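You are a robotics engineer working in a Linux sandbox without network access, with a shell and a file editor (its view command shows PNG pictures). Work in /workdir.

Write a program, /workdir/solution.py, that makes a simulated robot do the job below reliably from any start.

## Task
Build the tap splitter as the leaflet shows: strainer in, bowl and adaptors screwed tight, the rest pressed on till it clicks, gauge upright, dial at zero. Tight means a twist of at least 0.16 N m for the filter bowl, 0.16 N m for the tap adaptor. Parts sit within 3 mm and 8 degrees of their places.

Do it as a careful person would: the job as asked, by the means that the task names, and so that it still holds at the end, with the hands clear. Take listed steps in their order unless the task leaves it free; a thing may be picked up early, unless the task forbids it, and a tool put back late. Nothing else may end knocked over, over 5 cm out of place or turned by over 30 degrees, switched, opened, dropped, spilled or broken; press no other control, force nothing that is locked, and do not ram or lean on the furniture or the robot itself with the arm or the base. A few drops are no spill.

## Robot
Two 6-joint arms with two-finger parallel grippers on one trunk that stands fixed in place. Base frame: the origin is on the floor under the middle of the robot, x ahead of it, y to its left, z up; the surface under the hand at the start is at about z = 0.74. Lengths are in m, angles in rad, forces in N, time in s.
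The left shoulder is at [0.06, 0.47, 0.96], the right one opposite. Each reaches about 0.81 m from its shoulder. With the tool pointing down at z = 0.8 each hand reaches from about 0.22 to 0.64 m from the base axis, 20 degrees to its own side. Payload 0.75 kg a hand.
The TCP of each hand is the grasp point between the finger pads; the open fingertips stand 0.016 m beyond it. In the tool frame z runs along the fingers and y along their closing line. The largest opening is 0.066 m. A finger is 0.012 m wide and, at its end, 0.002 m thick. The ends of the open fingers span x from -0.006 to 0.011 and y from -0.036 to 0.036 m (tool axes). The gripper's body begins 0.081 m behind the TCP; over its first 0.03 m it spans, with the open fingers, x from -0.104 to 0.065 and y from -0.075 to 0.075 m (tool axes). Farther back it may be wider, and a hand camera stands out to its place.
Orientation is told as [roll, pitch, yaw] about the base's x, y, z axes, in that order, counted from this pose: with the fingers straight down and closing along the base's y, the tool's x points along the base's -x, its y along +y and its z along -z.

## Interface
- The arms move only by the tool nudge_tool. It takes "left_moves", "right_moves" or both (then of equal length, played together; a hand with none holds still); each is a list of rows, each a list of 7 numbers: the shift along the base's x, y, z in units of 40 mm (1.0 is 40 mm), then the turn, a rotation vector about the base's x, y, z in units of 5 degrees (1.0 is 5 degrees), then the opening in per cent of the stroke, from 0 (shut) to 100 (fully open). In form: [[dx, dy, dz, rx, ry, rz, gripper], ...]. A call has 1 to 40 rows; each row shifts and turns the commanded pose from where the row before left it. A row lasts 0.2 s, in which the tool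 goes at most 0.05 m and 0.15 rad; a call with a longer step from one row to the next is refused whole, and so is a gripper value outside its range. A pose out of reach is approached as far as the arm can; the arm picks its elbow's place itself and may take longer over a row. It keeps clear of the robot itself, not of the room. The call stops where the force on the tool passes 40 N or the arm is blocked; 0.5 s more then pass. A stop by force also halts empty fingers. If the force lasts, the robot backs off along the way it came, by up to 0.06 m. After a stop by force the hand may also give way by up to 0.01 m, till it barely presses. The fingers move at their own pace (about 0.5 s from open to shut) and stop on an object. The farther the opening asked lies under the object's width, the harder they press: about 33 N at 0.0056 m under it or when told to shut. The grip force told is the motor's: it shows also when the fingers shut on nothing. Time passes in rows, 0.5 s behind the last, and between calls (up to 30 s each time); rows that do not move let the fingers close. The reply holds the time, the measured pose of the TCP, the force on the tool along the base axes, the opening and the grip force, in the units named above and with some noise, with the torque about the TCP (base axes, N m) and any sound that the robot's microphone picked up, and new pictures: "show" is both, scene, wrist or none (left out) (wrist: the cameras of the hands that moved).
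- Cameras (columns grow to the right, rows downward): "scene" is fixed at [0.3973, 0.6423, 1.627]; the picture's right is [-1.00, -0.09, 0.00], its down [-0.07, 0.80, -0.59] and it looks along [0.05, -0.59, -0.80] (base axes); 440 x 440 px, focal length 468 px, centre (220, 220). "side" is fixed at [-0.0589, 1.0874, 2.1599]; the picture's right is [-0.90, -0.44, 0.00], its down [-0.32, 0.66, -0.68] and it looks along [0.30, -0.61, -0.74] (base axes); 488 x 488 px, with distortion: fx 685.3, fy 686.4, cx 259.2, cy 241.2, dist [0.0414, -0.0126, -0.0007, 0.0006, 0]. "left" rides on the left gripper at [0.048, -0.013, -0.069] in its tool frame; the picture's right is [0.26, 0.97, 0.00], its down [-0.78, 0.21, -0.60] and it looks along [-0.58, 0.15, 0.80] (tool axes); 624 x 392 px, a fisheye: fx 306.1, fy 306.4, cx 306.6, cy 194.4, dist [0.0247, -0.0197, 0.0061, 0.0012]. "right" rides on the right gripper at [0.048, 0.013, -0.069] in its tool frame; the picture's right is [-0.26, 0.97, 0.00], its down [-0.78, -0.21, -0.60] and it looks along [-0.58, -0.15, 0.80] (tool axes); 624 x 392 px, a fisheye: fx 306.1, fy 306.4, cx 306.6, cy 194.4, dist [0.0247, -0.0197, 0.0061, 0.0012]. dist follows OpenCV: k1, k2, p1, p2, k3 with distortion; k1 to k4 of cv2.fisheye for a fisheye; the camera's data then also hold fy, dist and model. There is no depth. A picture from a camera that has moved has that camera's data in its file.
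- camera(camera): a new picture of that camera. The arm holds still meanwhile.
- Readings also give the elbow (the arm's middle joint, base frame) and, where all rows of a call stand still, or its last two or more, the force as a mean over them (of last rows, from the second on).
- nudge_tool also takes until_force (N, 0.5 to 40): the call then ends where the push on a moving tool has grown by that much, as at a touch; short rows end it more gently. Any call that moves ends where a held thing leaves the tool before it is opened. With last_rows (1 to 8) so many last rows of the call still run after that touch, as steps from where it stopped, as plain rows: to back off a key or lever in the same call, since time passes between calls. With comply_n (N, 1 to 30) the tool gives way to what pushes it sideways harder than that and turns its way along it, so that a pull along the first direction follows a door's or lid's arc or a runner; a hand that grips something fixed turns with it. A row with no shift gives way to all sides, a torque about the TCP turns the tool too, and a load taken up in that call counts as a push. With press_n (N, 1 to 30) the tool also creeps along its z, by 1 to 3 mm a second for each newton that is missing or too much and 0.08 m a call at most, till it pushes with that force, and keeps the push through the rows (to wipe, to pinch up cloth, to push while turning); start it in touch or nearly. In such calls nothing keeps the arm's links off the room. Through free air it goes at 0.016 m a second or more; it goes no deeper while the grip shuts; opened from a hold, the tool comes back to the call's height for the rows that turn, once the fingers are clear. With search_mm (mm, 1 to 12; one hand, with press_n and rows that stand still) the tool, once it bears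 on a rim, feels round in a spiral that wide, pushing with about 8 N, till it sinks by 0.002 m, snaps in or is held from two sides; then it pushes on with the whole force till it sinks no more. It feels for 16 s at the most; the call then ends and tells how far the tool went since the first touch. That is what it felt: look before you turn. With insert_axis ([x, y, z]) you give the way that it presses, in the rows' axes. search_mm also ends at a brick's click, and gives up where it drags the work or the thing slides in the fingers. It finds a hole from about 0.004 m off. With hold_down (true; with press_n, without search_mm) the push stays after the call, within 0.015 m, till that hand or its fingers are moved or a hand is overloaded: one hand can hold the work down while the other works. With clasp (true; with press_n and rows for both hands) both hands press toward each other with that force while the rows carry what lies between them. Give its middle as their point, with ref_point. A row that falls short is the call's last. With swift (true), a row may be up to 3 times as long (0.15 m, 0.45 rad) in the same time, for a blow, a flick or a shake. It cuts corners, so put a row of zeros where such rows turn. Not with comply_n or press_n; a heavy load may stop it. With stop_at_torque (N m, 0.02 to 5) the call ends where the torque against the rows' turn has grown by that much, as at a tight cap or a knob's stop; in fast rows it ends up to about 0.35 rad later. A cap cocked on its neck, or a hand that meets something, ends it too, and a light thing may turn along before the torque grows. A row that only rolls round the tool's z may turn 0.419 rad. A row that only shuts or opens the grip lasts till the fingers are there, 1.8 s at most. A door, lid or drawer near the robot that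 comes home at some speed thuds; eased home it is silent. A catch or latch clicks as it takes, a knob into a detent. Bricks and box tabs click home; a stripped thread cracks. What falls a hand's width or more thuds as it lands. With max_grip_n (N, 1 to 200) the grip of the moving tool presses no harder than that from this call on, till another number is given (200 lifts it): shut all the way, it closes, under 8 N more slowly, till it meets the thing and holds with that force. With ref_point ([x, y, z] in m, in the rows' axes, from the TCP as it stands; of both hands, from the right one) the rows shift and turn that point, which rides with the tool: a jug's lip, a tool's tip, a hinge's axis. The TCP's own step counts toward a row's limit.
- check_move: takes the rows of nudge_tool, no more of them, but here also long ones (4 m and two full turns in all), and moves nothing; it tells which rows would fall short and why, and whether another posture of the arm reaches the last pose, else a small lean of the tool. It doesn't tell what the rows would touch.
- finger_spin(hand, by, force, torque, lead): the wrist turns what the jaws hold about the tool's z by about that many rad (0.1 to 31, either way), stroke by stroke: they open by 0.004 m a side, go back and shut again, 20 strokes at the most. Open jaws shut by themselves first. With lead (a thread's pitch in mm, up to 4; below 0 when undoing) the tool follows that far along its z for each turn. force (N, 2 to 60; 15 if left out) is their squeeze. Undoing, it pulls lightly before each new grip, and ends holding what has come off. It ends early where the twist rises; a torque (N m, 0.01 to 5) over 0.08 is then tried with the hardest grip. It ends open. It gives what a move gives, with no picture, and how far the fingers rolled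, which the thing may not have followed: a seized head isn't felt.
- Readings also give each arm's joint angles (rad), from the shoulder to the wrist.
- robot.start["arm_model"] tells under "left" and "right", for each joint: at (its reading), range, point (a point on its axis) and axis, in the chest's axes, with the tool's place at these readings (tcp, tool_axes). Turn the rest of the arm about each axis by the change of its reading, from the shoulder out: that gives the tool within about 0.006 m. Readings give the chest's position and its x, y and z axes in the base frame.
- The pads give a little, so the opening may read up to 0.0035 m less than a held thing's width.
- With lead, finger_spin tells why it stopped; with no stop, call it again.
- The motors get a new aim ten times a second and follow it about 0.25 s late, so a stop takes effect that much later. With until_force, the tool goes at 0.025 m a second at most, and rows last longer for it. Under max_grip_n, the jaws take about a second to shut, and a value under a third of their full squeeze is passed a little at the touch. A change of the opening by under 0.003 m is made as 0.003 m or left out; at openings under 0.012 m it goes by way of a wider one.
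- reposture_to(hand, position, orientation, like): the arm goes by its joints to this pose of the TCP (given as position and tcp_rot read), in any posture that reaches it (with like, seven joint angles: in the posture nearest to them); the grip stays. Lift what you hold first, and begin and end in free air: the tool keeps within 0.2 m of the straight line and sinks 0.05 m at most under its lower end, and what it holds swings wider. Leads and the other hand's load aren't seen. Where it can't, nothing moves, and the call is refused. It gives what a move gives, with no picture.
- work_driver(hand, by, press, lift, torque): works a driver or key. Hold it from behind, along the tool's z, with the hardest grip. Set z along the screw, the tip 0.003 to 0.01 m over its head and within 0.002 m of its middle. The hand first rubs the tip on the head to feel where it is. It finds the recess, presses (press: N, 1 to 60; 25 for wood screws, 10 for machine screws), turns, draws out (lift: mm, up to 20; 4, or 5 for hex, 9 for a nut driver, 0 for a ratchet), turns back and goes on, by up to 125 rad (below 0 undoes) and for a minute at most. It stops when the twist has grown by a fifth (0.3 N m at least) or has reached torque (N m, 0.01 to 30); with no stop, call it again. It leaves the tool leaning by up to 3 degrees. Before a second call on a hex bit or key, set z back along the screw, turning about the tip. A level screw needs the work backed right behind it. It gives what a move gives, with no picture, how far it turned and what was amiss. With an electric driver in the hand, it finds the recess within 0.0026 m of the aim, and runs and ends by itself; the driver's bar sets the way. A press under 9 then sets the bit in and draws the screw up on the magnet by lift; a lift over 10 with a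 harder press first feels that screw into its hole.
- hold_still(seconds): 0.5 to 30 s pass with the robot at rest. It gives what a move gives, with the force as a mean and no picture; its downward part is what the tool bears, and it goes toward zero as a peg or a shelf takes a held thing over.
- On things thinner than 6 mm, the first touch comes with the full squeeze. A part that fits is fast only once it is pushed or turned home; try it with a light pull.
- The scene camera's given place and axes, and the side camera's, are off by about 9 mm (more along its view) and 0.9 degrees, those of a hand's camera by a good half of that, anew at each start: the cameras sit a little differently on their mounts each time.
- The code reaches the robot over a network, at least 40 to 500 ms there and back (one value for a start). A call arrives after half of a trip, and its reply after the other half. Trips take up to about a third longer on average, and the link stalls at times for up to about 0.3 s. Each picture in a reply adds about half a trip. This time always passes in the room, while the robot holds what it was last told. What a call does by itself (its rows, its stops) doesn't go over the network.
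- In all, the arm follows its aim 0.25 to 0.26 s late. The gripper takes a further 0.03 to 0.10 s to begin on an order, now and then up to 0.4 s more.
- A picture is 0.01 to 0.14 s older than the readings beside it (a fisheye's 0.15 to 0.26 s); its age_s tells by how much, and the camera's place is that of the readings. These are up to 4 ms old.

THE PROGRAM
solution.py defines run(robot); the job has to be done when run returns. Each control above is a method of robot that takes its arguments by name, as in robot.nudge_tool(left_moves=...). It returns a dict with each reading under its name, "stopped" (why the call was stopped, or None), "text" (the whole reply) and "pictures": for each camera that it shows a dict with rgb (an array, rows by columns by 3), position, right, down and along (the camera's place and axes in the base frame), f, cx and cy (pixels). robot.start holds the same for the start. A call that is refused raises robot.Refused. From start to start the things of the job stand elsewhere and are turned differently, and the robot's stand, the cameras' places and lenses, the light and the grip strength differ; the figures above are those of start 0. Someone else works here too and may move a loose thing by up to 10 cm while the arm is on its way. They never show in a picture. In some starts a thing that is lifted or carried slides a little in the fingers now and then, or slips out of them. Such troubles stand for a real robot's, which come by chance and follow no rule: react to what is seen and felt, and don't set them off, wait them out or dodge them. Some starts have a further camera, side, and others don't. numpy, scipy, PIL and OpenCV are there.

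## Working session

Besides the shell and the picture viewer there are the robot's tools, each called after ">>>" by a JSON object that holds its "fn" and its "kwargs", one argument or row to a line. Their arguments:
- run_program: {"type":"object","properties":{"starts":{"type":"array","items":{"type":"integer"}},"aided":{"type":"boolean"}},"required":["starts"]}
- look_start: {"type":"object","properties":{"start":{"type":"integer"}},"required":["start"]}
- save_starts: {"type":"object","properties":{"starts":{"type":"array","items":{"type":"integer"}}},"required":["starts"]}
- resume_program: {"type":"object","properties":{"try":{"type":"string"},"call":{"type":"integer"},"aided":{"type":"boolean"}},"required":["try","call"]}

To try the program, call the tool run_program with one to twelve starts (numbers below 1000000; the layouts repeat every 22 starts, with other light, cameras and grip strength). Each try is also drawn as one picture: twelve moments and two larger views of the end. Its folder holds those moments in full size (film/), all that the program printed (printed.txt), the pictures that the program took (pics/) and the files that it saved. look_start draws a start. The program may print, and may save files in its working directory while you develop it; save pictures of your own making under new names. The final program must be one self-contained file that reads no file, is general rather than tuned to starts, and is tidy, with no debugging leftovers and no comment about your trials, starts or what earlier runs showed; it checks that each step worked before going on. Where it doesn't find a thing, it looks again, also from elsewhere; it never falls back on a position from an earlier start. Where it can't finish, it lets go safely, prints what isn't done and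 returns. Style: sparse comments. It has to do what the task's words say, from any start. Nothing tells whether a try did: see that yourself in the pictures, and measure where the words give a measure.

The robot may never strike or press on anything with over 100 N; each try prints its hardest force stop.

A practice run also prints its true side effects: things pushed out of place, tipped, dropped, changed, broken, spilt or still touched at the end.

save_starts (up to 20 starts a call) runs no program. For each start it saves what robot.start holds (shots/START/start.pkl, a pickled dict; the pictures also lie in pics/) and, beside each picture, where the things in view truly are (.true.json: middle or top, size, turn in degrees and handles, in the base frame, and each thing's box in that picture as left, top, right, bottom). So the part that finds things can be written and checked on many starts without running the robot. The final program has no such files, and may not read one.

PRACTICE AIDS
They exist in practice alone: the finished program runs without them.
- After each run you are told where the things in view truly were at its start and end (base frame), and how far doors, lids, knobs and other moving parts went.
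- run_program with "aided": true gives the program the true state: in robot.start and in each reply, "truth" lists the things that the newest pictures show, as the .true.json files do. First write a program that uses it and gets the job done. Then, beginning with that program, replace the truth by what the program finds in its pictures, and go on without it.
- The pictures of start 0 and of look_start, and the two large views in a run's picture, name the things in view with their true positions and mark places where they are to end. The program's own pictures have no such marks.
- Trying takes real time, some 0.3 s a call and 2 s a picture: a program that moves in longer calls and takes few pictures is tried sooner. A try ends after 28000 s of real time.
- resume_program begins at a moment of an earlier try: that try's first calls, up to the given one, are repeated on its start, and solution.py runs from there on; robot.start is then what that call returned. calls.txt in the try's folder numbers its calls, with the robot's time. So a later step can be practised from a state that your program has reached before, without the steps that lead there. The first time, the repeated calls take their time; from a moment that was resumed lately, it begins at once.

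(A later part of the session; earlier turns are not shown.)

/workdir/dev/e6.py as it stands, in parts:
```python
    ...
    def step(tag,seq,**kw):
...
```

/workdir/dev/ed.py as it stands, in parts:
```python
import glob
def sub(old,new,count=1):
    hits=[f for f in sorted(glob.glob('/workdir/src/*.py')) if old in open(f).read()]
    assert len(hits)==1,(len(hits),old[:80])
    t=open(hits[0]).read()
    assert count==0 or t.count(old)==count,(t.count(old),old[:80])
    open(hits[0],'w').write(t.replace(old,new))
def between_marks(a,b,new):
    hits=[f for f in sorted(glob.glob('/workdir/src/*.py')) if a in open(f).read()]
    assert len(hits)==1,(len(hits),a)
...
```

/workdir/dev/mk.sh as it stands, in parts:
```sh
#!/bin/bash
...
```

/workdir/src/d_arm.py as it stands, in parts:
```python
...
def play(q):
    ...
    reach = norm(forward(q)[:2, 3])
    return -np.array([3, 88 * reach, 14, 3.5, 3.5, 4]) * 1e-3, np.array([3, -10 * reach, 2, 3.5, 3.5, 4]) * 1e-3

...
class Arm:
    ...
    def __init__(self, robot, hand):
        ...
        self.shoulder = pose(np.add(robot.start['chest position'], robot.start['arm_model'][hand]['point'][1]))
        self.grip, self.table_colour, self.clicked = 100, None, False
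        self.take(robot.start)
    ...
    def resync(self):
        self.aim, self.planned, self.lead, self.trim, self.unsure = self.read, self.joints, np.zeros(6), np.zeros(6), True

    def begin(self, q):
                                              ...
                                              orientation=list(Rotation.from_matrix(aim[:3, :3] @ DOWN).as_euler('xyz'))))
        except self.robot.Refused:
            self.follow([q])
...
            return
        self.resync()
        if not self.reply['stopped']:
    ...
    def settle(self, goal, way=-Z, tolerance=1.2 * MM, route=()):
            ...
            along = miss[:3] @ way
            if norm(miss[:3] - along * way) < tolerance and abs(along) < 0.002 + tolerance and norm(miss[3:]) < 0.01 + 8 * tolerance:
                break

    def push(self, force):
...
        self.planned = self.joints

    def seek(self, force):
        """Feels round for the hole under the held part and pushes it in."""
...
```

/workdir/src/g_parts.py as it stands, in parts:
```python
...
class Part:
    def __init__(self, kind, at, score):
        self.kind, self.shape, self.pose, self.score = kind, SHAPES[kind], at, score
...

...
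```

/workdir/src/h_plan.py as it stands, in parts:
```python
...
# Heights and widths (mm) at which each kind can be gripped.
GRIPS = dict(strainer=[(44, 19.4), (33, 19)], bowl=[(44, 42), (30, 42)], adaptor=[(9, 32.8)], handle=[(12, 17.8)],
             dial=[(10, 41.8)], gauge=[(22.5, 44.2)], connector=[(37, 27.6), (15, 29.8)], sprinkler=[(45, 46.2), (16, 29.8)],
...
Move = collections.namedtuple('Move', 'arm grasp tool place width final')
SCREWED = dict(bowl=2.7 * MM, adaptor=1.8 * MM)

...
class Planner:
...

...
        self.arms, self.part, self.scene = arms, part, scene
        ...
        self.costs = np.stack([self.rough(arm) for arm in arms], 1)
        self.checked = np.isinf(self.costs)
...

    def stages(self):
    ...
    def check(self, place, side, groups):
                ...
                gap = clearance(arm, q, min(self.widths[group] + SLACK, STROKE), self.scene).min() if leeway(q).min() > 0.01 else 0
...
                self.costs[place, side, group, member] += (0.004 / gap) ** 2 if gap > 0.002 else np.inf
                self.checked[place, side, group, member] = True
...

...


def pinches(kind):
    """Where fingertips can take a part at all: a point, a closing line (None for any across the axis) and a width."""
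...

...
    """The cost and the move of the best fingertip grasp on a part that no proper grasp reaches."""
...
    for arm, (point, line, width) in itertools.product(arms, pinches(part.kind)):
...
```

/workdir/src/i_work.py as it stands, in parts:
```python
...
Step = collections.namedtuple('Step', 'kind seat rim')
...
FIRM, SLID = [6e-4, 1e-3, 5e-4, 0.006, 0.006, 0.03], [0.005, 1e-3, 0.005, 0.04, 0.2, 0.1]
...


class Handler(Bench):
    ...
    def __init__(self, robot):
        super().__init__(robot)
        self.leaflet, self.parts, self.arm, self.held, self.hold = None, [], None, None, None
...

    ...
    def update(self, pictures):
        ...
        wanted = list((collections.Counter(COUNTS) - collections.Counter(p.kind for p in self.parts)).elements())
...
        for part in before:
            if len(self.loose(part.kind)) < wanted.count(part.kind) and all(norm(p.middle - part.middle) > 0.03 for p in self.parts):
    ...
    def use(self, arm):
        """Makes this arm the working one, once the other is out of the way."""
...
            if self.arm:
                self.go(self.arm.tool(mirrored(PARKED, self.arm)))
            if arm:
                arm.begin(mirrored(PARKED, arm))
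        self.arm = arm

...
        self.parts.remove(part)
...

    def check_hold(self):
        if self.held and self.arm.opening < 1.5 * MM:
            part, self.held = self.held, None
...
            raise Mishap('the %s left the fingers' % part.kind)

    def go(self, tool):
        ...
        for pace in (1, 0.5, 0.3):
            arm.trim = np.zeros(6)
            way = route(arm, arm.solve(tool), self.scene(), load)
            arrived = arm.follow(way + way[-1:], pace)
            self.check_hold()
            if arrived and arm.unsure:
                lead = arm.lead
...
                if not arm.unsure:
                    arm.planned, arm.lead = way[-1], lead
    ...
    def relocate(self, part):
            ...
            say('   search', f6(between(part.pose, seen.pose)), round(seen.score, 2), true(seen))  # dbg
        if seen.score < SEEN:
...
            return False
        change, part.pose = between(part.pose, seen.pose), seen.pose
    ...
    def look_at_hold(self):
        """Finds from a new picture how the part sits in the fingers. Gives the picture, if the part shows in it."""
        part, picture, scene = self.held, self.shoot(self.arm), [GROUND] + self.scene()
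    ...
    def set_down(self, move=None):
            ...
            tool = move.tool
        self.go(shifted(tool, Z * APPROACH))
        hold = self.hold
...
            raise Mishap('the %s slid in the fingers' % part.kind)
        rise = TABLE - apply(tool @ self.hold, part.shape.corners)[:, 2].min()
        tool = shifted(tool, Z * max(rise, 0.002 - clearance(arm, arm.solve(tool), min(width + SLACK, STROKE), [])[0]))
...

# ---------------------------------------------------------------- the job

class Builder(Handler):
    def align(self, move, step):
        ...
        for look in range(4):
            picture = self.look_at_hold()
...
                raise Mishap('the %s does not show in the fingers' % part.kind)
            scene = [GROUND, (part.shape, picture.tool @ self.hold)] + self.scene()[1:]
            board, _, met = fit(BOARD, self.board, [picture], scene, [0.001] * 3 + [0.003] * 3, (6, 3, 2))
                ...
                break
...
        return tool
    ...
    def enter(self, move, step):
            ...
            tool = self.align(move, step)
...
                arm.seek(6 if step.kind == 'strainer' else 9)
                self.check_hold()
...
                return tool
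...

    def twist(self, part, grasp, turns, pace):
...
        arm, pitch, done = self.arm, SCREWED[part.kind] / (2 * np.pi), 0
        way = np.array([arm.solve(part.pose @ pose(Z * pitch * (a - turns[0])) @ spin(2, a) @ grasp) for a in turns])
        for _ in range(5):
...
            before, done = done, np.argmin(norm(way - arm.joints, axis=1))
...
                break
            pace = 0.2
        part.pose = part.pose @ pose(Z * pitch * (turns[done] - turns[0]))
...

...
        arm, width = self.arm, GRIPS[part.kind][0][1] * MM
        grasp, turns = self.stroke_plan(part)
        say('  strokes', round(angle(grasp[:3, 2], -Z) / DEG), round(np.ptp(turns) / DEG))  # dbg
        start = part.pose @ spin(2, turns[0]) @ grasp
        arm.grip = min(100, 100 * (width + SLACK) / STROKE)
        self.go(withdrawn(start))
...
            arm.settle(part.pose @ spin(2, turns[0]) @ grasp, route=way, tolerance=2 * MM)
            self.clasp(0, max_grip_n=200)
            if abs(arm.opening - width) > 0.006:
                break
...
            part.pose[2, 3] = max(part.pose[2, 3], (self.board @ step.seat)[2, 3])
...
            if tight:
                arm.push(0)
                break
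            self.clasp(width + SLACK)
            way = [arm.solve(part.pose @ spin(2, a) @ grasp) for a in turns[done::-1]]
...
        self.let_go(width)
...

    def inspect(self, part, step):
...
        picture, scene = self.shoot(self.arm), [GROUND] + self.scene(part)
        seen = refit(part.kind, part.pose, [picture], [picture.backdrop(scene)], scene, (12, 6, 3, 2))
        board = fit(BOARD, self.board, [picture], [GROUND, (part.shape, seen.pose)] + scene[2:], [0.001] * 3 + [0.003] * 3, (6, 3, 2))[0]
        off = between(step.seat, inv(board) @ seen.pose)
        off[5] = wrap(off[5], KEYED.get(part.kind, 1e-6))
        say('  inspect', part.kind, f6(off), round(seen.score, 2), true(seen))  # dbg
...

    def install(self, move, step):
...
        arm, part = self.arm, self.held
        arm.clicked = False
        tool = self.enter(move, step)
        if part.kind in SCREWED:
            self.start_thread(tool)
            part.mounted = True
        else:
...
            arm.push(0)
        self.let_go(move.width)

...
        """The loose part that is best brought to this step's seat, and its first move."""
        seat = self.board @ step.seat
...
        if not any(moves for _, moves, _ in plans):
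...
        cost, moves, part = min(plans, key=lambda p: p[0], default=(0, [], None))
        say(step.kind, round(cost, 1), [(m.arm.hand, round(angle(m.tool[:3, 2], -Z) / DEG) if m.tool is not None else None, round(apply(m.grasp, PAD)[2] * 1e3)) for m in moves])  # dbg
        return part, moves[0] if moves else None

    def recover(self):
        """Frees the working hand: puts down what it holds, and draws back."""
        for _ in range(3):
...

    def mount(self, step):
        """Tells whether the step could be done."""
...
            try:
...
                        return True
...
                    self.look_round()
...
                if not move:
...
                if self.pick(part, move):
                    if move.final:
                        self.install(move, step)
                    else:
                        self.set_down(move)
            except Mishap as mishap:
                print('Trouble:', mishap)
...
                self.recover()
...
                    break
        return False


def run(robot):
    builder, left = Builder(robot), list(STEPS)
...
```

```bash
cd /workdir/dev; python3 - <<'E'
from ed import *
sub("np.array([3, 0, 2, 3.5, 3.5, 4]) * 1e-3","np.array([3, -10 * reach, 2, 3.5, 3.5, 4]) * 1e-3")
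sub("arm.trim = arm.trim * [0, 1, 0, 0, 0, 0]","arm.trim = np.zeros(6)")
sub("""        self.aim, self.planned, self.lead, self.unsure = self.read, self.joints, -self.trim, True
""","""        self.aim, self.planned, self.lead, self.trim, self.unsure = self.read, self.joints, np.zeros(6), np.zeros(6), True
""")
sub("self.grip, self.trim, self.table_colour, self.clicked = 100, np.zeros(6), None, False","self.grip, self.table_colour, self.clicked = 100, None, False")
sub("arm.begin(way[-1] + lead + arm.trim)","arm.begin(way[-1] + lead)")
sub("""        except self.robot.Refused:
            self.follow([q])
            return
""","""        except self.robot.Refused:
            self.follow([q])
            self.unsure = True
            return
""")
sub("""        if self.arm not in (arm, None):
            self.go(self.arm.tool(mirrored(PARKED, self.arm)))
        self.arm = arm
""","""        if self.arm is not arm:
            if self.arm:
                self.go(self.arm.tool(mirrored(PARKED, self.arm)))
            if arm:
                arm.begin(mirrored(PARKED, arm))
        self.arm = arm
""")
between_marks("    def push(self, force):","    def seek(",'''    def push(self, force):
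        """In touch with something: sets the command so that the force reads as this one, straight up, and eases all else."""
        excess = (self.wrench - np.r_[Z * force, 0, 0, 0]) * [0.5, 0.5, 1, 0.5, 0.5, 0.5]
        self.send([backward(inv(self.shoulder) @ self.aim) + jacobian(self.joints).T @ excess / STIFFNESS] * 3)
        self.planned = self.joints

''')
between_marks("# Kind, place on the board","FIRM, SLID",'''# Kind, place on the board, height (mm) of the foot when home, and how much higher it stands on the seat's rim.
STEPS = [Step(kind, pose(np.r_[place, height] * MM), rim * MM) for kind, place, height, rim in (
    [('strainer', FILTER, 50, 12), ('bowl', FILTER, 52, 12.3)] + [('adaptor', o, 50.5, 11.5) for o in OUTLETS]
    + [('handle', v, 49.5, 8.5) for v in VALVES] + [('gauge', POST, 56.5, 10), ('dial', TIMER, 54.8, 9.5)]
    + [(kind, o, 69, 21) for kind, o in zip(('connector', 'sprinkler', 'nozzle'), OUTLETS)])]
''')
sub("handle=[(10.5, 17.8)]","handle=[(12, 17.8)]")
sub("adaptor=3.1 * MM","adaptor=1.8 * MM")
sub("""                self.costs[place, side, group, member] +=""","""                if place == 0:
                    gap = min(gap, clearance(arm, q[0], self.widths[group], self.scene)[0] + 0.001)
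                self.costs[place, side, group, member] +=""")
# variety after failures
sub("def __init__(self, arms, part, seat, scene, staged):","def __init__(self, arms, part, seat, scene, staged, whim):")
sub("""        self.checked = np.isinf(self.costs)
""","""        self.checked = np.isinf(self.costs)
        random = np.random.default_rng(whim)
        self.costs += min(whim, 4) * (random.random(self.costs.shape[:3]) + random.random((len(self.places), 2, 1)))[..., None] / 2
""")
between_marks("def plan(arms, part, seat, scene):","def pinches(",'''def plan(arms, part, seat, scene, whim=0):
    """The cost and the moves that bring the part to its seat. A whim varies the choice."""
    direct = Planner(arms, part, seat, scene, False, whim).solve(1)
    return direct if direct[0] < 8 else Planner(arms, part, seat, scene, True, whim).solve(4)


''')
sub("self.kind, self.shape, self.pose, self.score, self.mounted = kind, SHAPES[kind], at, score, False",
    "self.kind, self.shape, self.pose, self.score = kind, SHAPES[kind], at, score\n        self.mounted, self.turned = False, 0.0")
sub("self.leaflet, self.parts, self.arm, self.held, self.hold = None, [], None, None, None","self.leaflet, self.parts, self.arm, self.held, self.hold = None, [], None, None, None\n        self.stale = False")
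sub("""        self.parts += search(wanted, pictures, [GROUND] + self.scene())
""","""        self.parts, self.stale = self.parts + search(wanted, pictures, [GROUND] + self.scene()), False
""")
sub("""    def check_hold(self):
        if self.held and self.arm.opening < 1.5 * MM:
            part, self.held = self.held, None
            self.parts.remove(part)
""","""    def lose(self, part):
        self.parts.remove(part)
        self.stale = True

    def check_hold(self):
        if self.held and self.arm.opening < 1.5 * MM:
            part, self.held = self.held, None
            self.lose(part)
""")
sub("""        if seen.score < SEEN:
            self.parts.remove(part)
""","""        if seen.score < SEEN:
            self.lose(part)
""")
sub("""        self.go(shifted(tool, Z * APPROACH))
        hold = self.hold
        if move.final is False and self.slid(hold):
            raise Mishap('the %s slid in the fingers' % part.kind)
""","""        self.go(shifted(tool, Z * APPROACH))
        hold = self.hold
        if self.look_at_hold() and norm(between(hold, self.hold)[3:]) > 8 * DEG:
            raise Mishap('the %s slid in the fingers' % part.kind)
""")
between_marks("    def slid(self, hold):","# ---------------------------------------------------------------- the job","\n")
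sub('''Gives the picture."""''','''Gives the picture, if the part shows in it."""''')
sub("""        if score < SEEN:
            raise Mishap('the %s does not show in the fingers' % part.kind)
        self.hold = inv(picture.tool) @ at
        return picture
""","""        self.check_hold()
        if score > SEEN:
            self.hold = inv(picture.tool) @ at
            return picture
""")
sub("""            picture = self.look_at_hold()
            scene =""","""            picture = self.look_at_hold()
            if not picture:
                raise Mishap('the %s does not show in the fingers' % part.kind)
            scene =""")
sub("arm.settle(shifted(tool, above))","arm.settle(shifted(tool, above), tolerance=(0.7 if part.kind in KEYED else 1) * MM)")
sub("abs(along) < 3 * tolerance and norm(miss[3:]) < tolerance / 0.06","abs(along) < 0.002 + tolerance and norm(miss[3:]) < 0.01 + 8 * tolerance")
sub("""            self.glide(shifted(tool, Z * max(step.rim - 0.007, 0.002)), 0.15)
            if attempt and self.height(tool) > step.rim - 0.0015:
""","""            self.glide(shifted(tool, Z * max(step.rim - 0.0075, 0.002)), 0.15)
            if attempt and self.height(tool) > step.rim - 0.0022:
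""")
sub("if self.height(tool) < step.rim - 0.0015:","if self.height(tool) < step.rim - 0.0022:")
between_marks("    def twist(self","    def inspect(",'''    def twist(self, part, grasp, turns, pace):
        """Turns the held part about its axis, following its thread. Gives how many steps it went and whether it stalled."""
        arm, pitch, done = self.arm, SCREWED[part.kind] / (2 * np.pi), 0
        way = np.array([arm.solve(part.pose @ pose(Z * pitch * (a - turns[0])) @ spin(2, a) @ grasp) for a in turns])
        for _ in range(5):
            arrived = arm.follow(way[min(done + 1, len(way) - 1):], pace, -Z * 3, stop_at_torque=0.32)
            before, done = done, np.argmin(norm(way - arm.joints, axis=1))
            say('   twist', round((turns[0] - turns[done]) / DEG), f6(between(arm.tool(way[done]), arm.tool())), state(arm), peek(self, part))  # dbg
            stalled = 'torque' in str(arm.reply['stopped']) and done - before < 2 and pace < 0.3
            if stalled or arrived:
                break
            pace = 0.2
        part.pose = part.pose @ pose(Z * pitch * (turns[done] - turns[0]))
        part.turned += turns[0] - turns[done]
        return done, stalled

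    def screw(self, part, step):
        """Turns a part that has taken its thread, stroke by stroke, till it stalls or the fingers slip. Tells whether it is tight."""
        arm, width = self.arm, GRIPS[part.kind][0][1] * MM
        grasp, turns = self.stroke_plan(part)
        say('  strokes', round(angle(grasp[:3, 2], -Z) / DEG), round(np.ptp(turns) / DEG))  # dbg
        start = part.pose @ spin(2, turns[0]) @ grasp
        arm.grip = min(100, 100 * (width + SLACK) / STROKE)
        self.go(withdrawn(start))
        way, torques, stalls, tight = straight(arm, withdrawn(start), start), [], 0, False
        while part.turned < 2 * THREAD and stalls < 4:
            arm.settle(part.pose @ spin(2, turns[0]) @ grasp, route=way, tolerance=2 * MM)
            self.clasp(0, max_grip_n=200)
            if abs(arm.opening - width) > 0.006:
                break
            done, stalled = self.twist(part, grasp, turns, 1.0 if part.turned + np.ptp(turns) < 0.9 * THREAD else 0.45)
            part.pose[2, 3] = max(part.pose[2, 3], (self.board @ step.seat)[2, 3])
            torques, stalls = torques + [arm.wrench[5]], stalls + stalled
            tight = part.turned > 0.9 * THREAD and (stalled or torques[-1] > np.median(torques[:3]) + 0.2)
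            if tight:
                arm.push(0)
                break
            self.clasp(width + SLACK)
            way = [arm.solve(part.pose @ spin(2, a) @ grasp) for a in turns[done::-1]]
        say('  total', round(part.turned / DEG), stalls, tight)  # dbg
        self.let_go(width)
        return tight

    def start_thread(self, tool):
        """Turns the held part on as far as the present grasp allows."""
        arm, part, turns = self.arm, self.held, -np.arange(0, 200, 7.5) * DEG
        arm.push(8)
        part.pose, part.turned = shifted(tool @ self.hold, Z * self.height(tool)), 0.0
        q = arm.solve(part.pose @ spin(2, turns) @ inv(self.hold))
        good = (leeway(q) > 0) & (clearance(arm, q, arm.opening + SLACK, self.scene()) > 0.001) & np.r_[True, abs(np.diff(q[:, 5])) < 1]
        self.twist(part, inv(self.hold), turns[:max(2, np.cumprod(good).sum())], 0.7)

''')
between_marks("    def inspect(","    def recover(",'''    def inspect(self, part, step):
        """Looks at a part on its seat. Tells whether it sits as it should."""
        picture, scene = self.shoot(self.arm), [GROUND] + self.scene(part)
        seen = refit(part.kind, part.pose, [picture], [picture.backdrop(scene)], scene, (12, 6, 3, 2))
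        board = fit(BOARD, self.board, [picture], [GROUND, (part.shape, seen.pose)] + scene[2:], [0.001] * 3 + [0.003] * 3, (6, 3, 2))[0]
        off = between(step.seat, inv(board) @ seen.pose)
        off[5] = wrap(off[5], KEYED.get(part.kind, 1e-6))
        say('  inspect', part.kind, f6(off), round(seen.score, 2), true(seen))  # dbg
        return seen.score > SEEN and norm(off[:2]) < 0.006 and abs(off[2]) < 0.007 and abs(off[5]) < 8 * DEG

    def install(self, move, step):
        """Puts the held part on its seat and lets go. Tells whether it is home."""
        arm, part = self.arm, self.held
        arm.clicked = False
        tool = self.enter(move, step)
        if part.kind in SCREWED:
            self.start_thread(tool)
            part.mounted, home = True, False
        else:
            part.mounted = home = self.press(tool, step)
            part.pose = shifted(tool @ self.hold, Z * (0 if home else self.height(tool)))
            arm.push(0)
        self.let_go(move.width)
        return home

    def next_move(self, step, whim):
        """The loose part that is best brought to this step's seat, and its first move."""
        seat = self.board @ step.seat
        parts = [p for p in self.loose(step.kind) if norm(p.middle[:2] - seat[:2, 3]) < 0.04] or self.loose(step.kind)
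        plans = [(*plan(self.arms, part, seat, self.scene(part), whim), part) for part in parts]
        if not any(moves for _, moves, _ in plans):
            plans = [(*snatch(self.arms, part, self.scene(part), whim), part) for part in parts]
        cost, moves, part = min(plans, key=lambda p: p[0], default=(0, [], None))
        say(step.kind, round(cost, 1), [(m.arm.hand, round(angle(m.tool[:3, 2], -Z) / DEG) if m.tool is not None else None, round(apply(m.grasp, PAD)[2] * 1e3)) for m in moves])  # dbg
        return part, moves[0] if moves else None

''')
between_marks("    def mount(self, step):","def run(robot)",'''    def mount(self, step):
        """Tells whether the step could be done."""
        part, setbacks = None, 0
        for _ in range(24):
            try:
                if part and part.mounted:
                    if (part.kind not in SCREWED or self.screw(part, step)) and self.inspect(part, step):
                        return True
                    part.mounted, self.stale = False, True
                    raise Mishap('the %s is not home' % part.kind)
                if self.stale:
                    self.look_round()
                part, move = self.next_move(step, setbacks)
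                if not move:
                    self.stale = True
                    raise Mishap('no %s is in sight and in reach' % step.kind)
                if self.pick(part, move):
                    if move.final:
                        self.install(move, step)
                    else:
                        self.set_down(move)
            except Mishap as mishap:
                print('Trouble:', mishap)
                setbacks += 1
                self.recover()
                if setbacks > 8:
                    break
        return False


''')
sub('''        """Puts the held part on its seat and lets go. Tells whether it is home."""''','''        """Puts the held part on its seat and lets go. It counts as mounted once it has clicked or taken its thread."""''')
sub("            part.mounted, home = True, False\n","            part.mounted = True\n")
sub("""            part.mounted = home = self.press(tool, step)
            part.pose = shifted(tool @ self.hold, Z * (0 if home else self.height(tool)))""","""            part.mounted = self.press(tool, step)
            part.pose = shifted(tool @ self.hold, Z * (0 if part.mounted else self.height(tool)))""")
sub("        self.let_go(move.width)\n        return home\n","        self.let_go(move.width)\n")
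sub("SEEN = 0.2\n","SEEN, THREAD = 0.2, 6 * np.pi\n")
sub("def snatch(arms, part, scene):","def snatch(arms, part, scene, whim=0):")
sub("random, best = np.random.default_rng(0), (np.inf, [])","random, best = np.random.default_rng(whim), (np.inf, [])")
sub("        self.stale = False\n        self.random = np.random.default_rng(0)","        self.stale, self.random = False, np.random.default_rng(0)")
E
cat > /workdir/dev/rep.sh <<'E'
#!/bin/bash
# short report per run
for d in /workdir/runs/$1_*; do
echo "== $(basename $d) $(tail -1 $d/dbg.txt) | seeks $(grep -c 'sank\|felt\|rim' $d/dbg.txt) | force $(grep -c 'its limit' $d/dbg.txt) | $(grep total $d/dbg.txt | awk '{printf "%s/%s ",$4,$5}')"
grep '##\|crack\|thud\|blocked\|out of reach' $d/dbg.txt | grep -v 'is built' | cut -c1-110 | head -${2:-8}
done
E
chmod +x /workdir/dev/rep.sh; cd ..; dev/mk.sh
```

```text
(no output)
```

>>> {"fn": "run_program", "kwargs": {
  "starts": [3,4,5,7],
  "aided": true
}}

```text
start 3: the program ran to its end; ended at 1716 s after 778 calls; force stops 2, the hardest at 40 N; side effects: none; picture: runs/032_start3/film.png
truly, at the start (base frame, m): mesh strainer middle [0.351, 0.297, 0.765], turned 65.0 degrees; filter bowl middle [0.48, 0.441, 0.762], turned -141.0 degrees; tap adaptor middle [0.346, -0.222, 0.754], turned -112.0 degrees; tap adaptor middle [0.408, -0.291, 0.754], turned -150.0 degrees; tap adaptor middle [0.533, -0.446, 0.754], turned 8.0 degrees; valve handle middle [0.657, 0.394, 0.75], turned 10.0 degrees; valve handle middle [0.786, 0.481, 0.75], turned -4.0 degrees; valve handle middle [0.711, 0.354, 0.75], turned -178.0 degrees; timer dial middle [0.493, 0.33, 0.749], turned -82.0 degrees; pressure gauge middle [0.562, 0.45, 0.755], turned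 68.0 degrees; hose connector middle [0.531, -0.208, 0.754], turned 35.0 degrees; sprinkler head middle [0.626, -0.255, 0.764], turned -69.0 degrees; spray nozzle middle [0.55, -0.372, 0.753], turned -64.0 degrees; leaflet middle [0.725, 0.066, 0.873], turned -96.0 degrees
truly, at the end (base frame, m): mesh strainer middle [0.555, 0.218, 0.815], turned -10.0 degrees; filter bowl middle [0.555, 0.218, 0.82], turned 135.0 degrees; tap adaptor middle [0.45, 0.06, 0.81], turned -169.0 degrees; tap adaptor middle [0.45, -0.01, 0.81], turned 8.0 degrees; tap adaptor middle [0.45, -0.08, 0.81], turned 147.0 degrees; valve handle middle [0.505, -0.01, 0.799], turned -89.0 degrees; valve handle middle [0.505, 0.06, 0.799], turned -90.0 degrees; valve handle middle [0.505, -0.08, 0.799], turned 90.0 degrees; timer dial middle [0.55, 0.138, 0.804], turned -90.0 degrees; pressure gauge middle [0.559, -0.045, 0.811], turned -90.0 degrees; hose connector middle [0.45, 0.06, 0.844], turned -24.0 degrees; sprinkler head middle [0.45, -0.01, 0.833], turned -55.0 degrees; spray nozzle middle [0.45, -0.081, 0.846], turned -170.0 degrees
The tap splitter is built.

start 4: the program ran to its end; ended at 2197 s after 902 calls; force stops 6, the hardest at 44 N; side effects: none; picture: runs/032_start4/film.png
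truly, at the start (base frame, m): mesh strainer middle [0.386, 0.291, 0.765], turned -43.0 degrees; filter bowl middle [0.459, 0.33, 0.762], turned 79.0 degrees; tap adaptor middle [0.395, -0.203, 0.754], turned 119.0 degrees; tap adaptor middle [0.546, -0.244, 0.76], turned -64.0 degrees; tap adaptor middle [0.418, -0.305, 0.754], turned -86.0 degrees; valve handle middle [0.633, 0.605, 0.75], turned -118.0 degrees; valve handle middle [0.615, 0.221, 0.75], turned -81.0 degrees; valve handle middle [0.425, 0.534, 0.75], turned 82.0 degrees; timer dial middle [0.572, 0.355, 0.749], turned 74.0 degrees; pressure gauge middle [0.549, 0.506, 0.755], turned -131.0 degrees; hose connector middle [0.788, -0.368, 0.754], turned 17.0 degrees; sprinkler head middle [0.659, -0.272, 0.764], turned 4.0 degrees; spray nozzle middle [0.554, -0.318, 0.754], turned 155.0 degrees; leaflet middle [0.77, 0.196, 0.873], turned -93.0 degrees
truly, at the end (base frame, m): mesh strainer middle [0.555, 0.218, 0.815], turned 165.0 degrees; filter bowl middle [0.555, 0.218, 0.82], turned 98.0 degrees; tap adaptor middle [0.45, -0.08, 0.81], turned -42.0 degrees; tap adaptor middle [0.45, 0.06, 0.81], turned -49.0 degrees; tap adaptor middle [0.45, -0.01, 0.81], turned 75.0 degrees; valve handle middle [0.505, -0.08, 0.799], turned 90.0 degrees; valve handle middle [0.505, 0.06, 0.799], turned -90.0 degrees; valve handle middle [0.505, -0.01, 0.799], turned -91.0 degrees; timer dial middle [0.55, 0.138, 0.804], turned -90.0 degrees; pressure gauge middle [0.559, -0.045, 0.811], turned -90.0 degrees; hose connector middle [0.449, 0.06, 0.844], turned -93.0 degrees; sprinkler head middle [0.45, -0.01, 0.833], turned 35.0 degrees; spray nozzle middle [0.449, -0.08, 0.845], turned 60.0 degrees
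Trouble: the handle sits too far off in the fingers
Trouble: the connector left the fingers
The tap splitter is built.

start 5: the program ran to its end; ended at 1570 s after 716 calls; force stops 0; side effects: none; picture: runs/032_start5/film.png
truly, at the start (base frame, m): mesh strainer middle [0.537, 0.207, 0.765], turned -50.0 degrees; filter bowl middle [0.521, 0.347, 0.762], turned -68.0 degrees; tap adaptor middle [0.481, -0.275, 0.754], turned 171.0 degrees; tap adaptor middle [0.563, -0.358, 0.754], turned 14.0 degrees; tap adaptor middle [0.322, -0.358, 0.754], turned 35.0 degrees; valve handle middle [0.74, 0.332, 0.75], turned 85.0 degrees; valve handle middle [0.329, 0.254, 0.75], turned 101.0 degrees; valve handle middle [0.394, 0.14, 0.75], turned -149.0 degrees; timer dial middle [0.596, 0.235, 0.749], turned 24.0 degrees; pressure gauge middle [0.519, 0.433, 0.755], turned 30.0 degrees; hose connector middle [0.493, -0.385, 0.754], turned 67.0 degrees; sprinkler head middle [0.651, -0.38, 0.764], turned 98.0 degrees; spray nozzle middle [0.374, -0.26, 0.754], turned -128.0 degrees; leaflet middle [0.742, -0.092, 0.873], turned -103.0 degrees
truly, at the end (base frame, m): mesh strainer middle [0.555, 0.118, 0.815], turned -35.0 degrees; filter bowl middle [0.555, 0.118, 0.82], turned -168.0 degrees; tap adaptor middle [0.45, -0.11, 0.81], turned 102.0 degrees; tap adaptor middle [0.45, -0.18, 0.81], turned -20.0 degrees; tap adaptor middle [0.45, -0.04, 0.81], turned 115.0 degrees; valve handle middle [0.505, -0.18, 0.799], turned 90.0 degrees; valve handle middle [0.505, -0.04, 0.799], turned -90.0 degrees; valve handle middle [0.505, -0.11, 0.799], turned 90.0 degrees; timer dial middle [0.55, 0.038, 0.804], turned -90.0 degrees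; pressure gauge middle [0.559, -0.145, 0.811], turned -90.0 degrees; hose connector middle [0.449, -0.04, 0.844], turned -45.0 degrees; sprinkler head middle [0.45, -0.11, 0.833], turned 144.0 degrees; spray nozzle middle [0.449, -0.18, 0.846], turned 76.0 degrees; spare tape roll middle [0.515, 0.795, 0.764], turned -90.0 degrees
Trouble: the handle does not show in the fingers
The tap splitter is built.

start 7: the program ran to its end; ended at 1914 s after 785 calls; force stops 2, the hardest at 40 N; side effects: none; picture: runs/032_start7/film.png
truly, at the start (base frame, m): mesh strainer middle [0.286, 0.249, 0.765], turned -91.0 degrees; filter bowl middle [0.629, 0.432, 0.762], turned -87.0 degrees; tap adaptor middle [0.378, -0.092, 0.754], turned -13.0 degrees; tap adaptor middle [0.618, -0.193, 0.754], turned -98.0 degrees; tap adaptor middle [0.454, -0.286, 0.754], turned -51.0 degrees; valve handle middle [0.658, 0.276, 0.75], turned 165.0 degrees; valve handle middle [0.554, 0.491, 0.75], turned 116.0 degrees; valve handle middle [0.631, 0.344, 0.75], turned 40.0 degrees; timer dial middle [0.491, 0.386, 0.749], turned 9.0 degrees; pressure gauge middle [0.752, 0.352, 0.755], turned 174.0 degrees; hose connector middle [0.281, -0.189, 0.754], turned 128.0 degrees; sprinkler head middle [0.712, -0.266, 0.764], turned -104.0 degrees; spray nozzle middle [0.601, -0.419, 0.754], turned 165.0 degrees
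truly, at the end (base frame, m): mesh strainer middle [0.555, 0.218, 0.815], turned 15.0 degrees; filter bowl middle [0.555, 0.218, 0.82], turned -59.0 degrees; tap adaptor middle [0.45, -0.08, 0.81], turned 75.0 degrees; tap adaptor middle [0.45, -0.01, 0.81], turned -83.0 degrees; tap adaptor middle [0.45, 0.06, 0.81], turned -34.0 degrees; valve handle middle [0.505, -0.01, 0.799], turned 90.0 degrees; valve handle middle [0.505, -0.08, 0.799], turned -90.0 degrees; valve handle middle [0.505, 0.06, 0.799], turned 90.0 degrees; timer dial middle [0.55, 0.138, 0.804], turned -90.0 degrees; pressure gauge middle [0.559, -0.045, 0.811], turned -90.0 degrees; hose connector middle [0.45, 0.061, 0.844], turned -154.0 degrees; sprinkler head middle [0.45, -0.01, 0.833], turned -74.0 degrees; spray nozzle middle [0.449, -0.08, 0.846], turned 95.0 degrees
Trouble: the handle does not show in the fingers
Trouble: the handle slid in the fingers
Trouble: the way is blocked
Trouble: the way is blocked
The tap splitter is built.
```

```bash
cd /workdir; dev/rep.sh 032; for s in 3 4 7; do echo "-- $s"; grep -B2 'its limit' runs/032_start$s/dbg.txt | sed 's/T\[\([-0-9. ]*\) \([0-9.]*\)\]/z\2/; s/the force on the tool passed its limit//; s/(the rea.*//' | cut -c1-120 | grep -v '^--'; done
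```

```text
== 032_start3 778 1716 cpu 180 | seeks 1 | force 2 | 1080/1 1088/1 1080/1 1080/1 
== 032_start4 902 2197 cpu 156 | seeks 1 | force 6 | 1088/1 1073/0 1095/1 1088/1 
445 1252 ## Trouble: the handle sits too far off in the fingers
704 1795 ## Trouble: the connector left the fingers
== 032_start5 716 1570 cpu 152 | seeks 0 | force 0 | 1095/1 1080/1 1095/1 1080/1 
396 1086 ## Trouble: the handle does not show in the fingers
== 032_start7 785 1914 cpu 116 | seeks 1 | force 2 | 1080/1 1110/1 1155/0 1088/1 
435 1247 ## Trouble: the handle does not show in the fingers
439 1262 ## Trouble: the handle slid in the fingers
455 1299     ! None left hand out of reach approached as far as the arm can: row 20 (row 20: joint 2 6 at its 
456 1300     ! None left hand out of reach approached as far as the arm can: row 1 (row 1: joint 2 6 at its en
457 1301     ! None left hand out of reach approached as far as the arm can: row 1 (row 1: joint 2 6 at its en
457 1301 ## Trouble: the way is blocked
475 1343     ! None left hand out of reach approached as far as the arm can: row 27 (row 27: joint 2 6 at its 
476 1344     ! None left hand out of reach approached as far as the arm can: row 1 (row 1: joint 2 6 at its en
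-- 3
679 1569    at [-0.9 -1.2 3.3 -0.4 0.5 0.] F[6 6 31] Tz0.00 o44.1 z0.837 d[-0.1 -2.8 -0.8] tilt 1/2 yaw 14/-54
681 1571    at [-1.1 -1.1 2. -0.3 0.4 0.] F[-10 -11 29] Tz-0.03 o44.1 z0.836 d[-0.3 -2.7 -1.1] tilt 1/2 yaw 14/-54
682 1572     ! row 3 (right hand):  at 40 N 
683 1572    at [-1.6 -1.5 -0.2 -0.6 0.6 0.3] F[-4 -5 1] Tz-0.02 o44.1 z0.836 d[-0.9 -3.3 -3.3] tilt 1/2 yaw 15/-54
684 1574     ! row 4 (right hand):  at 40 N 
-- 4
645 1691    at [-0.1 -0.8 0.1 0.2 -0.2 -0.6] F[0 0 28] Tz-0.10 o39.8 z0.804 d[-6.8 4.4 0.0] tilt 0/0 yaw -90/-90
647 1693    at [-0.1 -0.8 -0. 0.2 -0.2 -0.6] F[5 -4 30] Tz0.00 o39.8 z0.804 d[-6.8 4.4 -0.1] tilt 0/0 yaw -90/-90
648 1695     ! row 3 (left hand):  at 40 N 
649 1695    at [-0.1 -0.4 0.8 0.2 -0.2 -0.6] F[-11 6 0] Tz0.05 o39.8 z0.804 d[-6.8 4.8 0.7] tilt 0/0 yaw -90/-90
650 1697     ! row 3 (left hand):  at 40 N 
651 1697    at [-0.2 -0.3 0.7 -0.1 -0.6 -0.4] F[-11 8 -1] Tz0.03 o39.8 z0.804 d[-6.9 4.9 0.7] tilt 1/1 yaw -89/-90
652 1699     ! row 4 (left hand):  at 44 N 
798 2009    at [-0.5 -0. 0.6 0.3 0.3 -0.1] F[-5 4 20] Tz-0.08 o26.1 z0.844 d[-6.4 4.2 1.4] tilt 0/1 yaw 120/-167
800 2011    at [-0.5 -0.3 0.4 0.2 0.2 -0.2] F[6 -6 33] Tz-0.06 o26.1 z0.844 d[-6.4 3.9 1.2] tilt 0/1 yaw 120/-167
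801 2013     ! row 3 (left hand):  at 40 N 
802 2013    at [-0.2 0.2 1. 0.2 0.2 -0.2] F[-5 6 3] Tz0.00 o26.1 z0.844 d[-6.1 4.4 1.8] tilt 0/0 yaw 120/-167
803 2015     ! row 4 (left hand):  at 40 N 
804 2015    at [-0.3 0.3 0.9 0. -0.2 -0.2] F[-4 5 2] Tz0.01 o26.1 z0.844 d[-6.0 4.6 1.8] tilt 0/0 yaw 120/-167
805 2017     ! row 3 (left hand):  at 40 N 
-- 7
180 468   board [0.2 -0.3 -0.3 -0.1 0. -0.1] 0.7
182 470    at [0.5 -0.1 10.8 -0.3 -0.1 0.1] F[-2 2 9] Tz-0.10 o31.3 z0.82 d[3.2 8.6 1.1] tilt 0/0 yaw -133/-34
183 484     ! row 2 (left hand):  at 40 N 
735 1826    at [-1. -2.1 2.2 -0.5 0.5 -0.2] F[6 6 36] Tz-0.03 o44.2 z0.835 d[2.7 6.6 -0.5] tilt 1/2 yaw 30/-73
737 1828    at [-0.9 -2. 2. -0.5 0.5 -0.3] F[4 4 39] Tz-0.12 o44.2 z0.835 d[2.7 6.7 -0.7] tilt 1/2 yaw 30/-73
738 1830     ! row 3 (right hand):  at 40 N 
```

```bash
cd /workdir; cat > dev/see.sh <<'E'
#!/bin/bash
# see.sh run start from to
awk -v a=$3 -v b=$4 '$1>=a && $1<=b' /workdir/runs/$1_start$2/dbg.txt | grep -v "checkpoint${5:+\\|$5}" | sed 's/T\[\([-0-9. ]*\) \([0-9.]*\)\]/z\2/; s/the force on the tool passed its limit//; s/(the rea.*//; s/\(settle . \[[^]]*\]\).*/\1/' | uniq -f2 | cut -c1-140
E
chmod +x dev/see.sh; dev/see.sh 032 3 664 712 settle; echo; dev/see.sh 032 4 632 668 settle; echo;  dev/see.sh 032 4 790 822 settle
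```

```text
664 1555   in hand [0.1 0. -0.2 -0. 0. 0.1] [0.64 0.6] z0.882 d[-0.0 -1.4 -0.0] tilt 0/0 yaw 14/-53
664 1555   board [-0.2 -0.1 -0.6 0.1 0. -0.] 0.69
667 1559   in hand [-0. -0. 0. 0. -0. -0.2] [0.63 0.6] z0.863 d[0.6 -1.1 -0.1] tilt 0/0 yaw 14/-53
667 1559   board [-0.2 -0. -0.3 0.1 0.1 -0.1] 0.69
669 1562    at [0.3 0.3 15.1 0.1 -0.2 0.1] F[3 3 6] Tz0.00 o44.1 z0.848 d[0.3 -1.2 -0.0] tilt 0/0 yaw 14/-53
671 1563    at [0.6 0.1 13. 0.1 0. 0.] F[-3 -4 8] Tz0.00 o44.1 z0.846 d[0.5 -1.4 -0.1] tilt 0/0 yaw 14/-53
673 1565    at [-0.5 -0.7 6.2 -0.2 0.4 0.] F[4 5 13] Tz0.00 o44.1 z0.84 d[-0.7 -2.3 -0.9] tilt 0/1 yaw 14/-53
675 1566    at [-0.6 -0.7 5.7 -0.3 0.4 0.] F[3 4 19] Tz-0.06 o44.1 z0.839 d[0.2 -2.3 -0.4] tilt 1/2 yaw 14/-53
677 1568    at [-0.6 -0.6 4.8 -0.2 0.4 0.] F[-7 -8 21] Tz0.02 o44.1 z0.838 d[0.2 -2.2 -0.3] tilt 0/2 yaw 14/-53
679 1569    at [-0.9 -1.2 3.3 -0.4 0.5 0.] F[6 6 31] Tz0.00 o44.1 z0.837 d[-0.1 -2.8 -0.8] tilt 1/2 yaw 14/-54
681 1571    at [-1.1 -1.1 2. -0.3 0.4 0.] F[-10 -11 29] Tz-0.03 o44.1 z0.836 d[-0.3 -2.7 -1.1] tilt 1/2 yaw 14/-54
682 1572     ! row 3 (right hand):  at 40 N 
683 1572    at [-1.6 -1.5 -0.2 -0.6 0.6 0.3] F[-4 -5 1] Tz-0.02 o44.1 z0.836 d[-0.9 -3.3 -3.3] tilt 1/2 yaw 15/-54
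684 1574     ! row 4 (right hand):  at 40 N 
685 1574    at [-1.7 -1.6 -0.2 -0.2 0.1 0.4] F[-5 -7 -1] Tz-0.02 o44.1 z0.836 d[-0.7 -3.2 -3.3] tilt 0/2 yaw 15/-54
689 1579 sprinkler 2.1 [('right' 15 45)]
692 1581   relocate sprinkler [0.6 0.4 2. 1.7 -1.9 -0.] 0.67 z0.836 d[-0.2 -1.8 -1.4] tilt 3/2 yaw 14/-54
696 1588   grip [-0.7 -0.4 -0.6 -0.1 0.1 -0.2] 0.0441 0.0462 32.3
698 1590   in hand [-1.1 -0.1 1.5 0.5 -3.3 -0.6] [0.59 0.61] z0.887 d[1.3 -1.2 -0.2] tilt 6/6 yaw 15/-54
700 1592   in hand [0. 0. -0. -0.1 0.1 0.3] [0.64 0.6] z0.882 d[0.5 -1.6 -0.6] tilt 0/1 yaw 14/-55
700 1592   board [0.3 -0.2 -0.6 0.2 -0. -0.] 0.68
704 1598   in hand [0. -0. -0. -0. -0. 0.1] [0.65 0.61] z0.863 d[0.7 -1.1 -0.6] tilt 0/1 yaw 14/-55
704 1598   board [-0.1 0. -0.6 0.1 -0. -0.] 0.7
706 1600    at [0.1 -0. 14.7 0.1 -0. -0.] F[4 3 7] Tz0.03 o44.1 z0.847 d[0.2 -1.4 0.2] tilt 0/0 yaw 14/-55
708 1602    at [-0. -0. 13.5 0.1 -0. -0.] F[0 0 8] Tz-0.01 o44.1 z0.846 d[0.1 -1.5 0.0] tilt 0/0 yaw 14/-55
710 1603    at [-0.4 -0.1 7.3 -0.3 0. 0.] F[-4 -4 8] Tz0.01 o44.1 z0.84 d[-0.4 -1.7 -0.2] tilt 0/1 yaw 14/-55
712 1605    at [-0.8 -0.5 5.7 -0.4 0.1 0.] F[6 6 20] Tz0.01 o44.1 z0.839 d[0.2 -2.2 -0.8] tilt 0/2 yaw 14/-55

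635 1680   in hand [0. 0. -0.1 -0.2 -0. -0.1] [0.69 0.66] z0.823 d[-6.7 5.2 0.7] tilt 0/1 yaw -89/-90
635 1680   board [-0.2 -0.2 0. -0.1 0. -0.] 0.69
637 1683    at [0.2 -0.3 3.5 -0.3 0.1 0.3] F[-6 4 3] Tz-0.05 o39.8 z0.807 d[-6.6 4.8 0.5] tilt 0/1 yaw -89/-90
639 1685    at [0.2 -0.3 1.7 -0.2 0.2 0.3] F[-2 1 11] Tz-0.06 o39.8 z0.805 d[-6.6 4.8 0.6] tilt 0/1 yaw -89/-90
641 1687    at [0.1 -0.3 1.4 -0.3 0.2 -0.1] F[2 -1 13] Tz-0.02 o39.8 z0.805 d[-6.6 4.8 0.4] tilt 0/1 yaw -89/-90
643 1689    at [-0.1 -0.6 0.3 0.1 -0. -0.6] F[-7 4 18] Tz-0.10 o39.8 z0.804 d[-6.8 4.6 0.3] tilt 0/0 yaw -90/-90
645 1691    at [-0.1 -0.8 0.1 0.2 -0.2 -0.6] F[0 0 28] Tz-0.10 o39.8 z0.804 d[-6.8 4.4 0.0] tilt 0/0 yaw -90/-90
647 1693    at [-0.1 -0.8 -0. 0.2 -0.2 -0.6] F[5 -4 30] Tz0.00 o39.8 z0.804 d[-6.8 4.4 -0.1] tilt 0/0 yaw -90/-90
648 1695     ! row 3 (left hand):  at 40 N 
649 1695    at [-0.1 -0.4 0.8 0.2 -0.2 -0.6] F[-11 6 0] Tz0.05 o39.8 z0.804 d[-6.8 4.8 0.7] tilt 0/0 yaw -90/-90
650 1697     ! row 3 (left hand):  at 40 N 
651 1697    at [-0.2 -0.3 0.7 -0.1 -0.6 -0.4] F[-11 8 -1] Tz0.03 o39.8 z0.804 d[-6.9 4.9 0.7] tilt 1/1 yaw -89/-90
652 1699     ! row 4 (left hand):  at 44 N 
653 1699    at [-0.2 -0.1 0.7 -0.4 -1. -0.4] F[-12 7 -1] Tz0.05 o39.8 z0.804 d[-6.8 5.1 0.6] tilt 1/1 yaw -89/-90
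656 1703     ! None heard: snap
657 1705 dial 4.7 [('left' 7 10)]
660 1713   relocate dial [-0.1 -0. 0.3 0.5 0.7 -0.1] 0.66 z0.804 d[-6.8 5.1 1.0] tilt 1/0 yaw -89/-90
663 1719   grip [-0.5 0.4 -1.2 -0. -0.1 -0.2] 0.041 0.0418 33.2
664 1721     ! None heard: pop
665 1721   in hand [0.4 0.1 0.4 0.2 0.8 -0.1] [0.64 0.6] z0.856 d[-6.1 5.3 0.8] tilt 0/0 yaw -89/-90
667 1723   in hand [0. 0. -0. 0.1 0.3 0.1] [0.62 0.57] z0.843 d[-6.2 4.8 1.1] tilt 1/1 yaw -89/-90
667 1723   board [0.4 -0.8 0.1 0. -0.1 -0.3] 0.79

790 2000    at [-0.1 0.1 14.3 -0.1 0.1 -0.1] F[5 -6 8] Tz-0.02 o26.1 z0.858 d[-5.9 4.3 1.2] tilt 0/0 yaw 120/-167
792 2002    at [-0.1 0.1 13.4 -0.2 -0.1 -0.1] F[3 -4 8] Tz-0.01 o26.1 z0.857 d[-5.9 4.3 1.3] tilt 0/0 yaw 120/-167
794 2004    at [-0.3 0.1 7.9 -0. 0. -0.1] F[-10 11 7] Tz-0.01 o26.1 z0.852 d[-6.1 4.3 0.8] tilt 0/0 yaw 120/-167
796 2006    at [-0.5 -0.3 2.1 0.2 0.2 -0.1] F[12 -14 19] Tz-0.06 o26.1 z0.845 d[-6.3 4.0 1.9] tilt 0/1 yaw 120/-167
798 2009    at [-0.5 -0. 0.6 0.3 0.3 -0.1] F[-5 4 20] Tz-0.08 o26.1 z0.844 d[-6.4 4.2 1.4] tilt 0/1 yaw 120/-167
800 2011    at [-0.5 -0.3 0.4 0.2 0.2 -0.2] F[6 -6 33] Tz-0.06 o26.1 z0.844 d[-6.4 3.9 1.2] tilt 0/1 yaw 120/-167
801 2013     ! row 3 (left hand):  at 40 N 
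802 2013    at [-0.2 0.2 1. 0.2 0.2 -0.2] F[-5 6 3] Tz0.00 o26.1 z0.844 d[-6.1 4.4 1.8] tilt 0/0 yaw 120/-167
803 2015     ! row 4 (left hand):  at 40 N 
804 2015    at [-0.3 0.3 0.9 0. -0.2 -0.2] F[-4 5 2] Tz0.01 o26.1 z0.844 d[-6.0 4.6 1.8] tilt 0/0 yaw 120/-167
805 2017     ! row 3 (left hand):  at 40 N 
806 2017    at [-0.3 0.4 0.6 -0.3 -0.4 -0.3] F[-4 5 3] Tz-0.01 o26.1 z0.844 d[-6.0 4.6 1.6] tilt 1/0 yaw 120/-167
810 2023 connector 1.5 [('left' 0 37)]
813 2033   relocate connector [0.1 0.3 0.7 0.2 -0.1 0.] 0.35 z0.844 d[-5.7 4.4 2.3] tilt 0/0 yaw 120/-167
813 2033    search [0.1 0.3 0.7 0.2 -0.1 0.] 0.35 z0.844 d[-5.7 4.4 2.3] tilt 0/0 yaw 120/-167
817 2042   grip [0.1 0.6 1.4 -0.1 -0.1 -0.1] 0.0261 0.0276 33.0
818 2044     ! None heard: pop
819 2044   in hand [0.2 -0. 0.4 -0.1 0.3 -0.] [0.4 0.36] z0.895 d[-5.9 4.1 1.7] tilt 0/1 yaw 120/-167
821 2054   in hand [-0.1 0. 0.1 -0.1 -0. 0.] [0.43 0.39] z0.893 d[-5.6 4.3 1.7] tilt 0/0 yaw -164/-92
821 2054   board [0.7 -0.3 -0.2 0. 0.1 -0.1] 0.74
```

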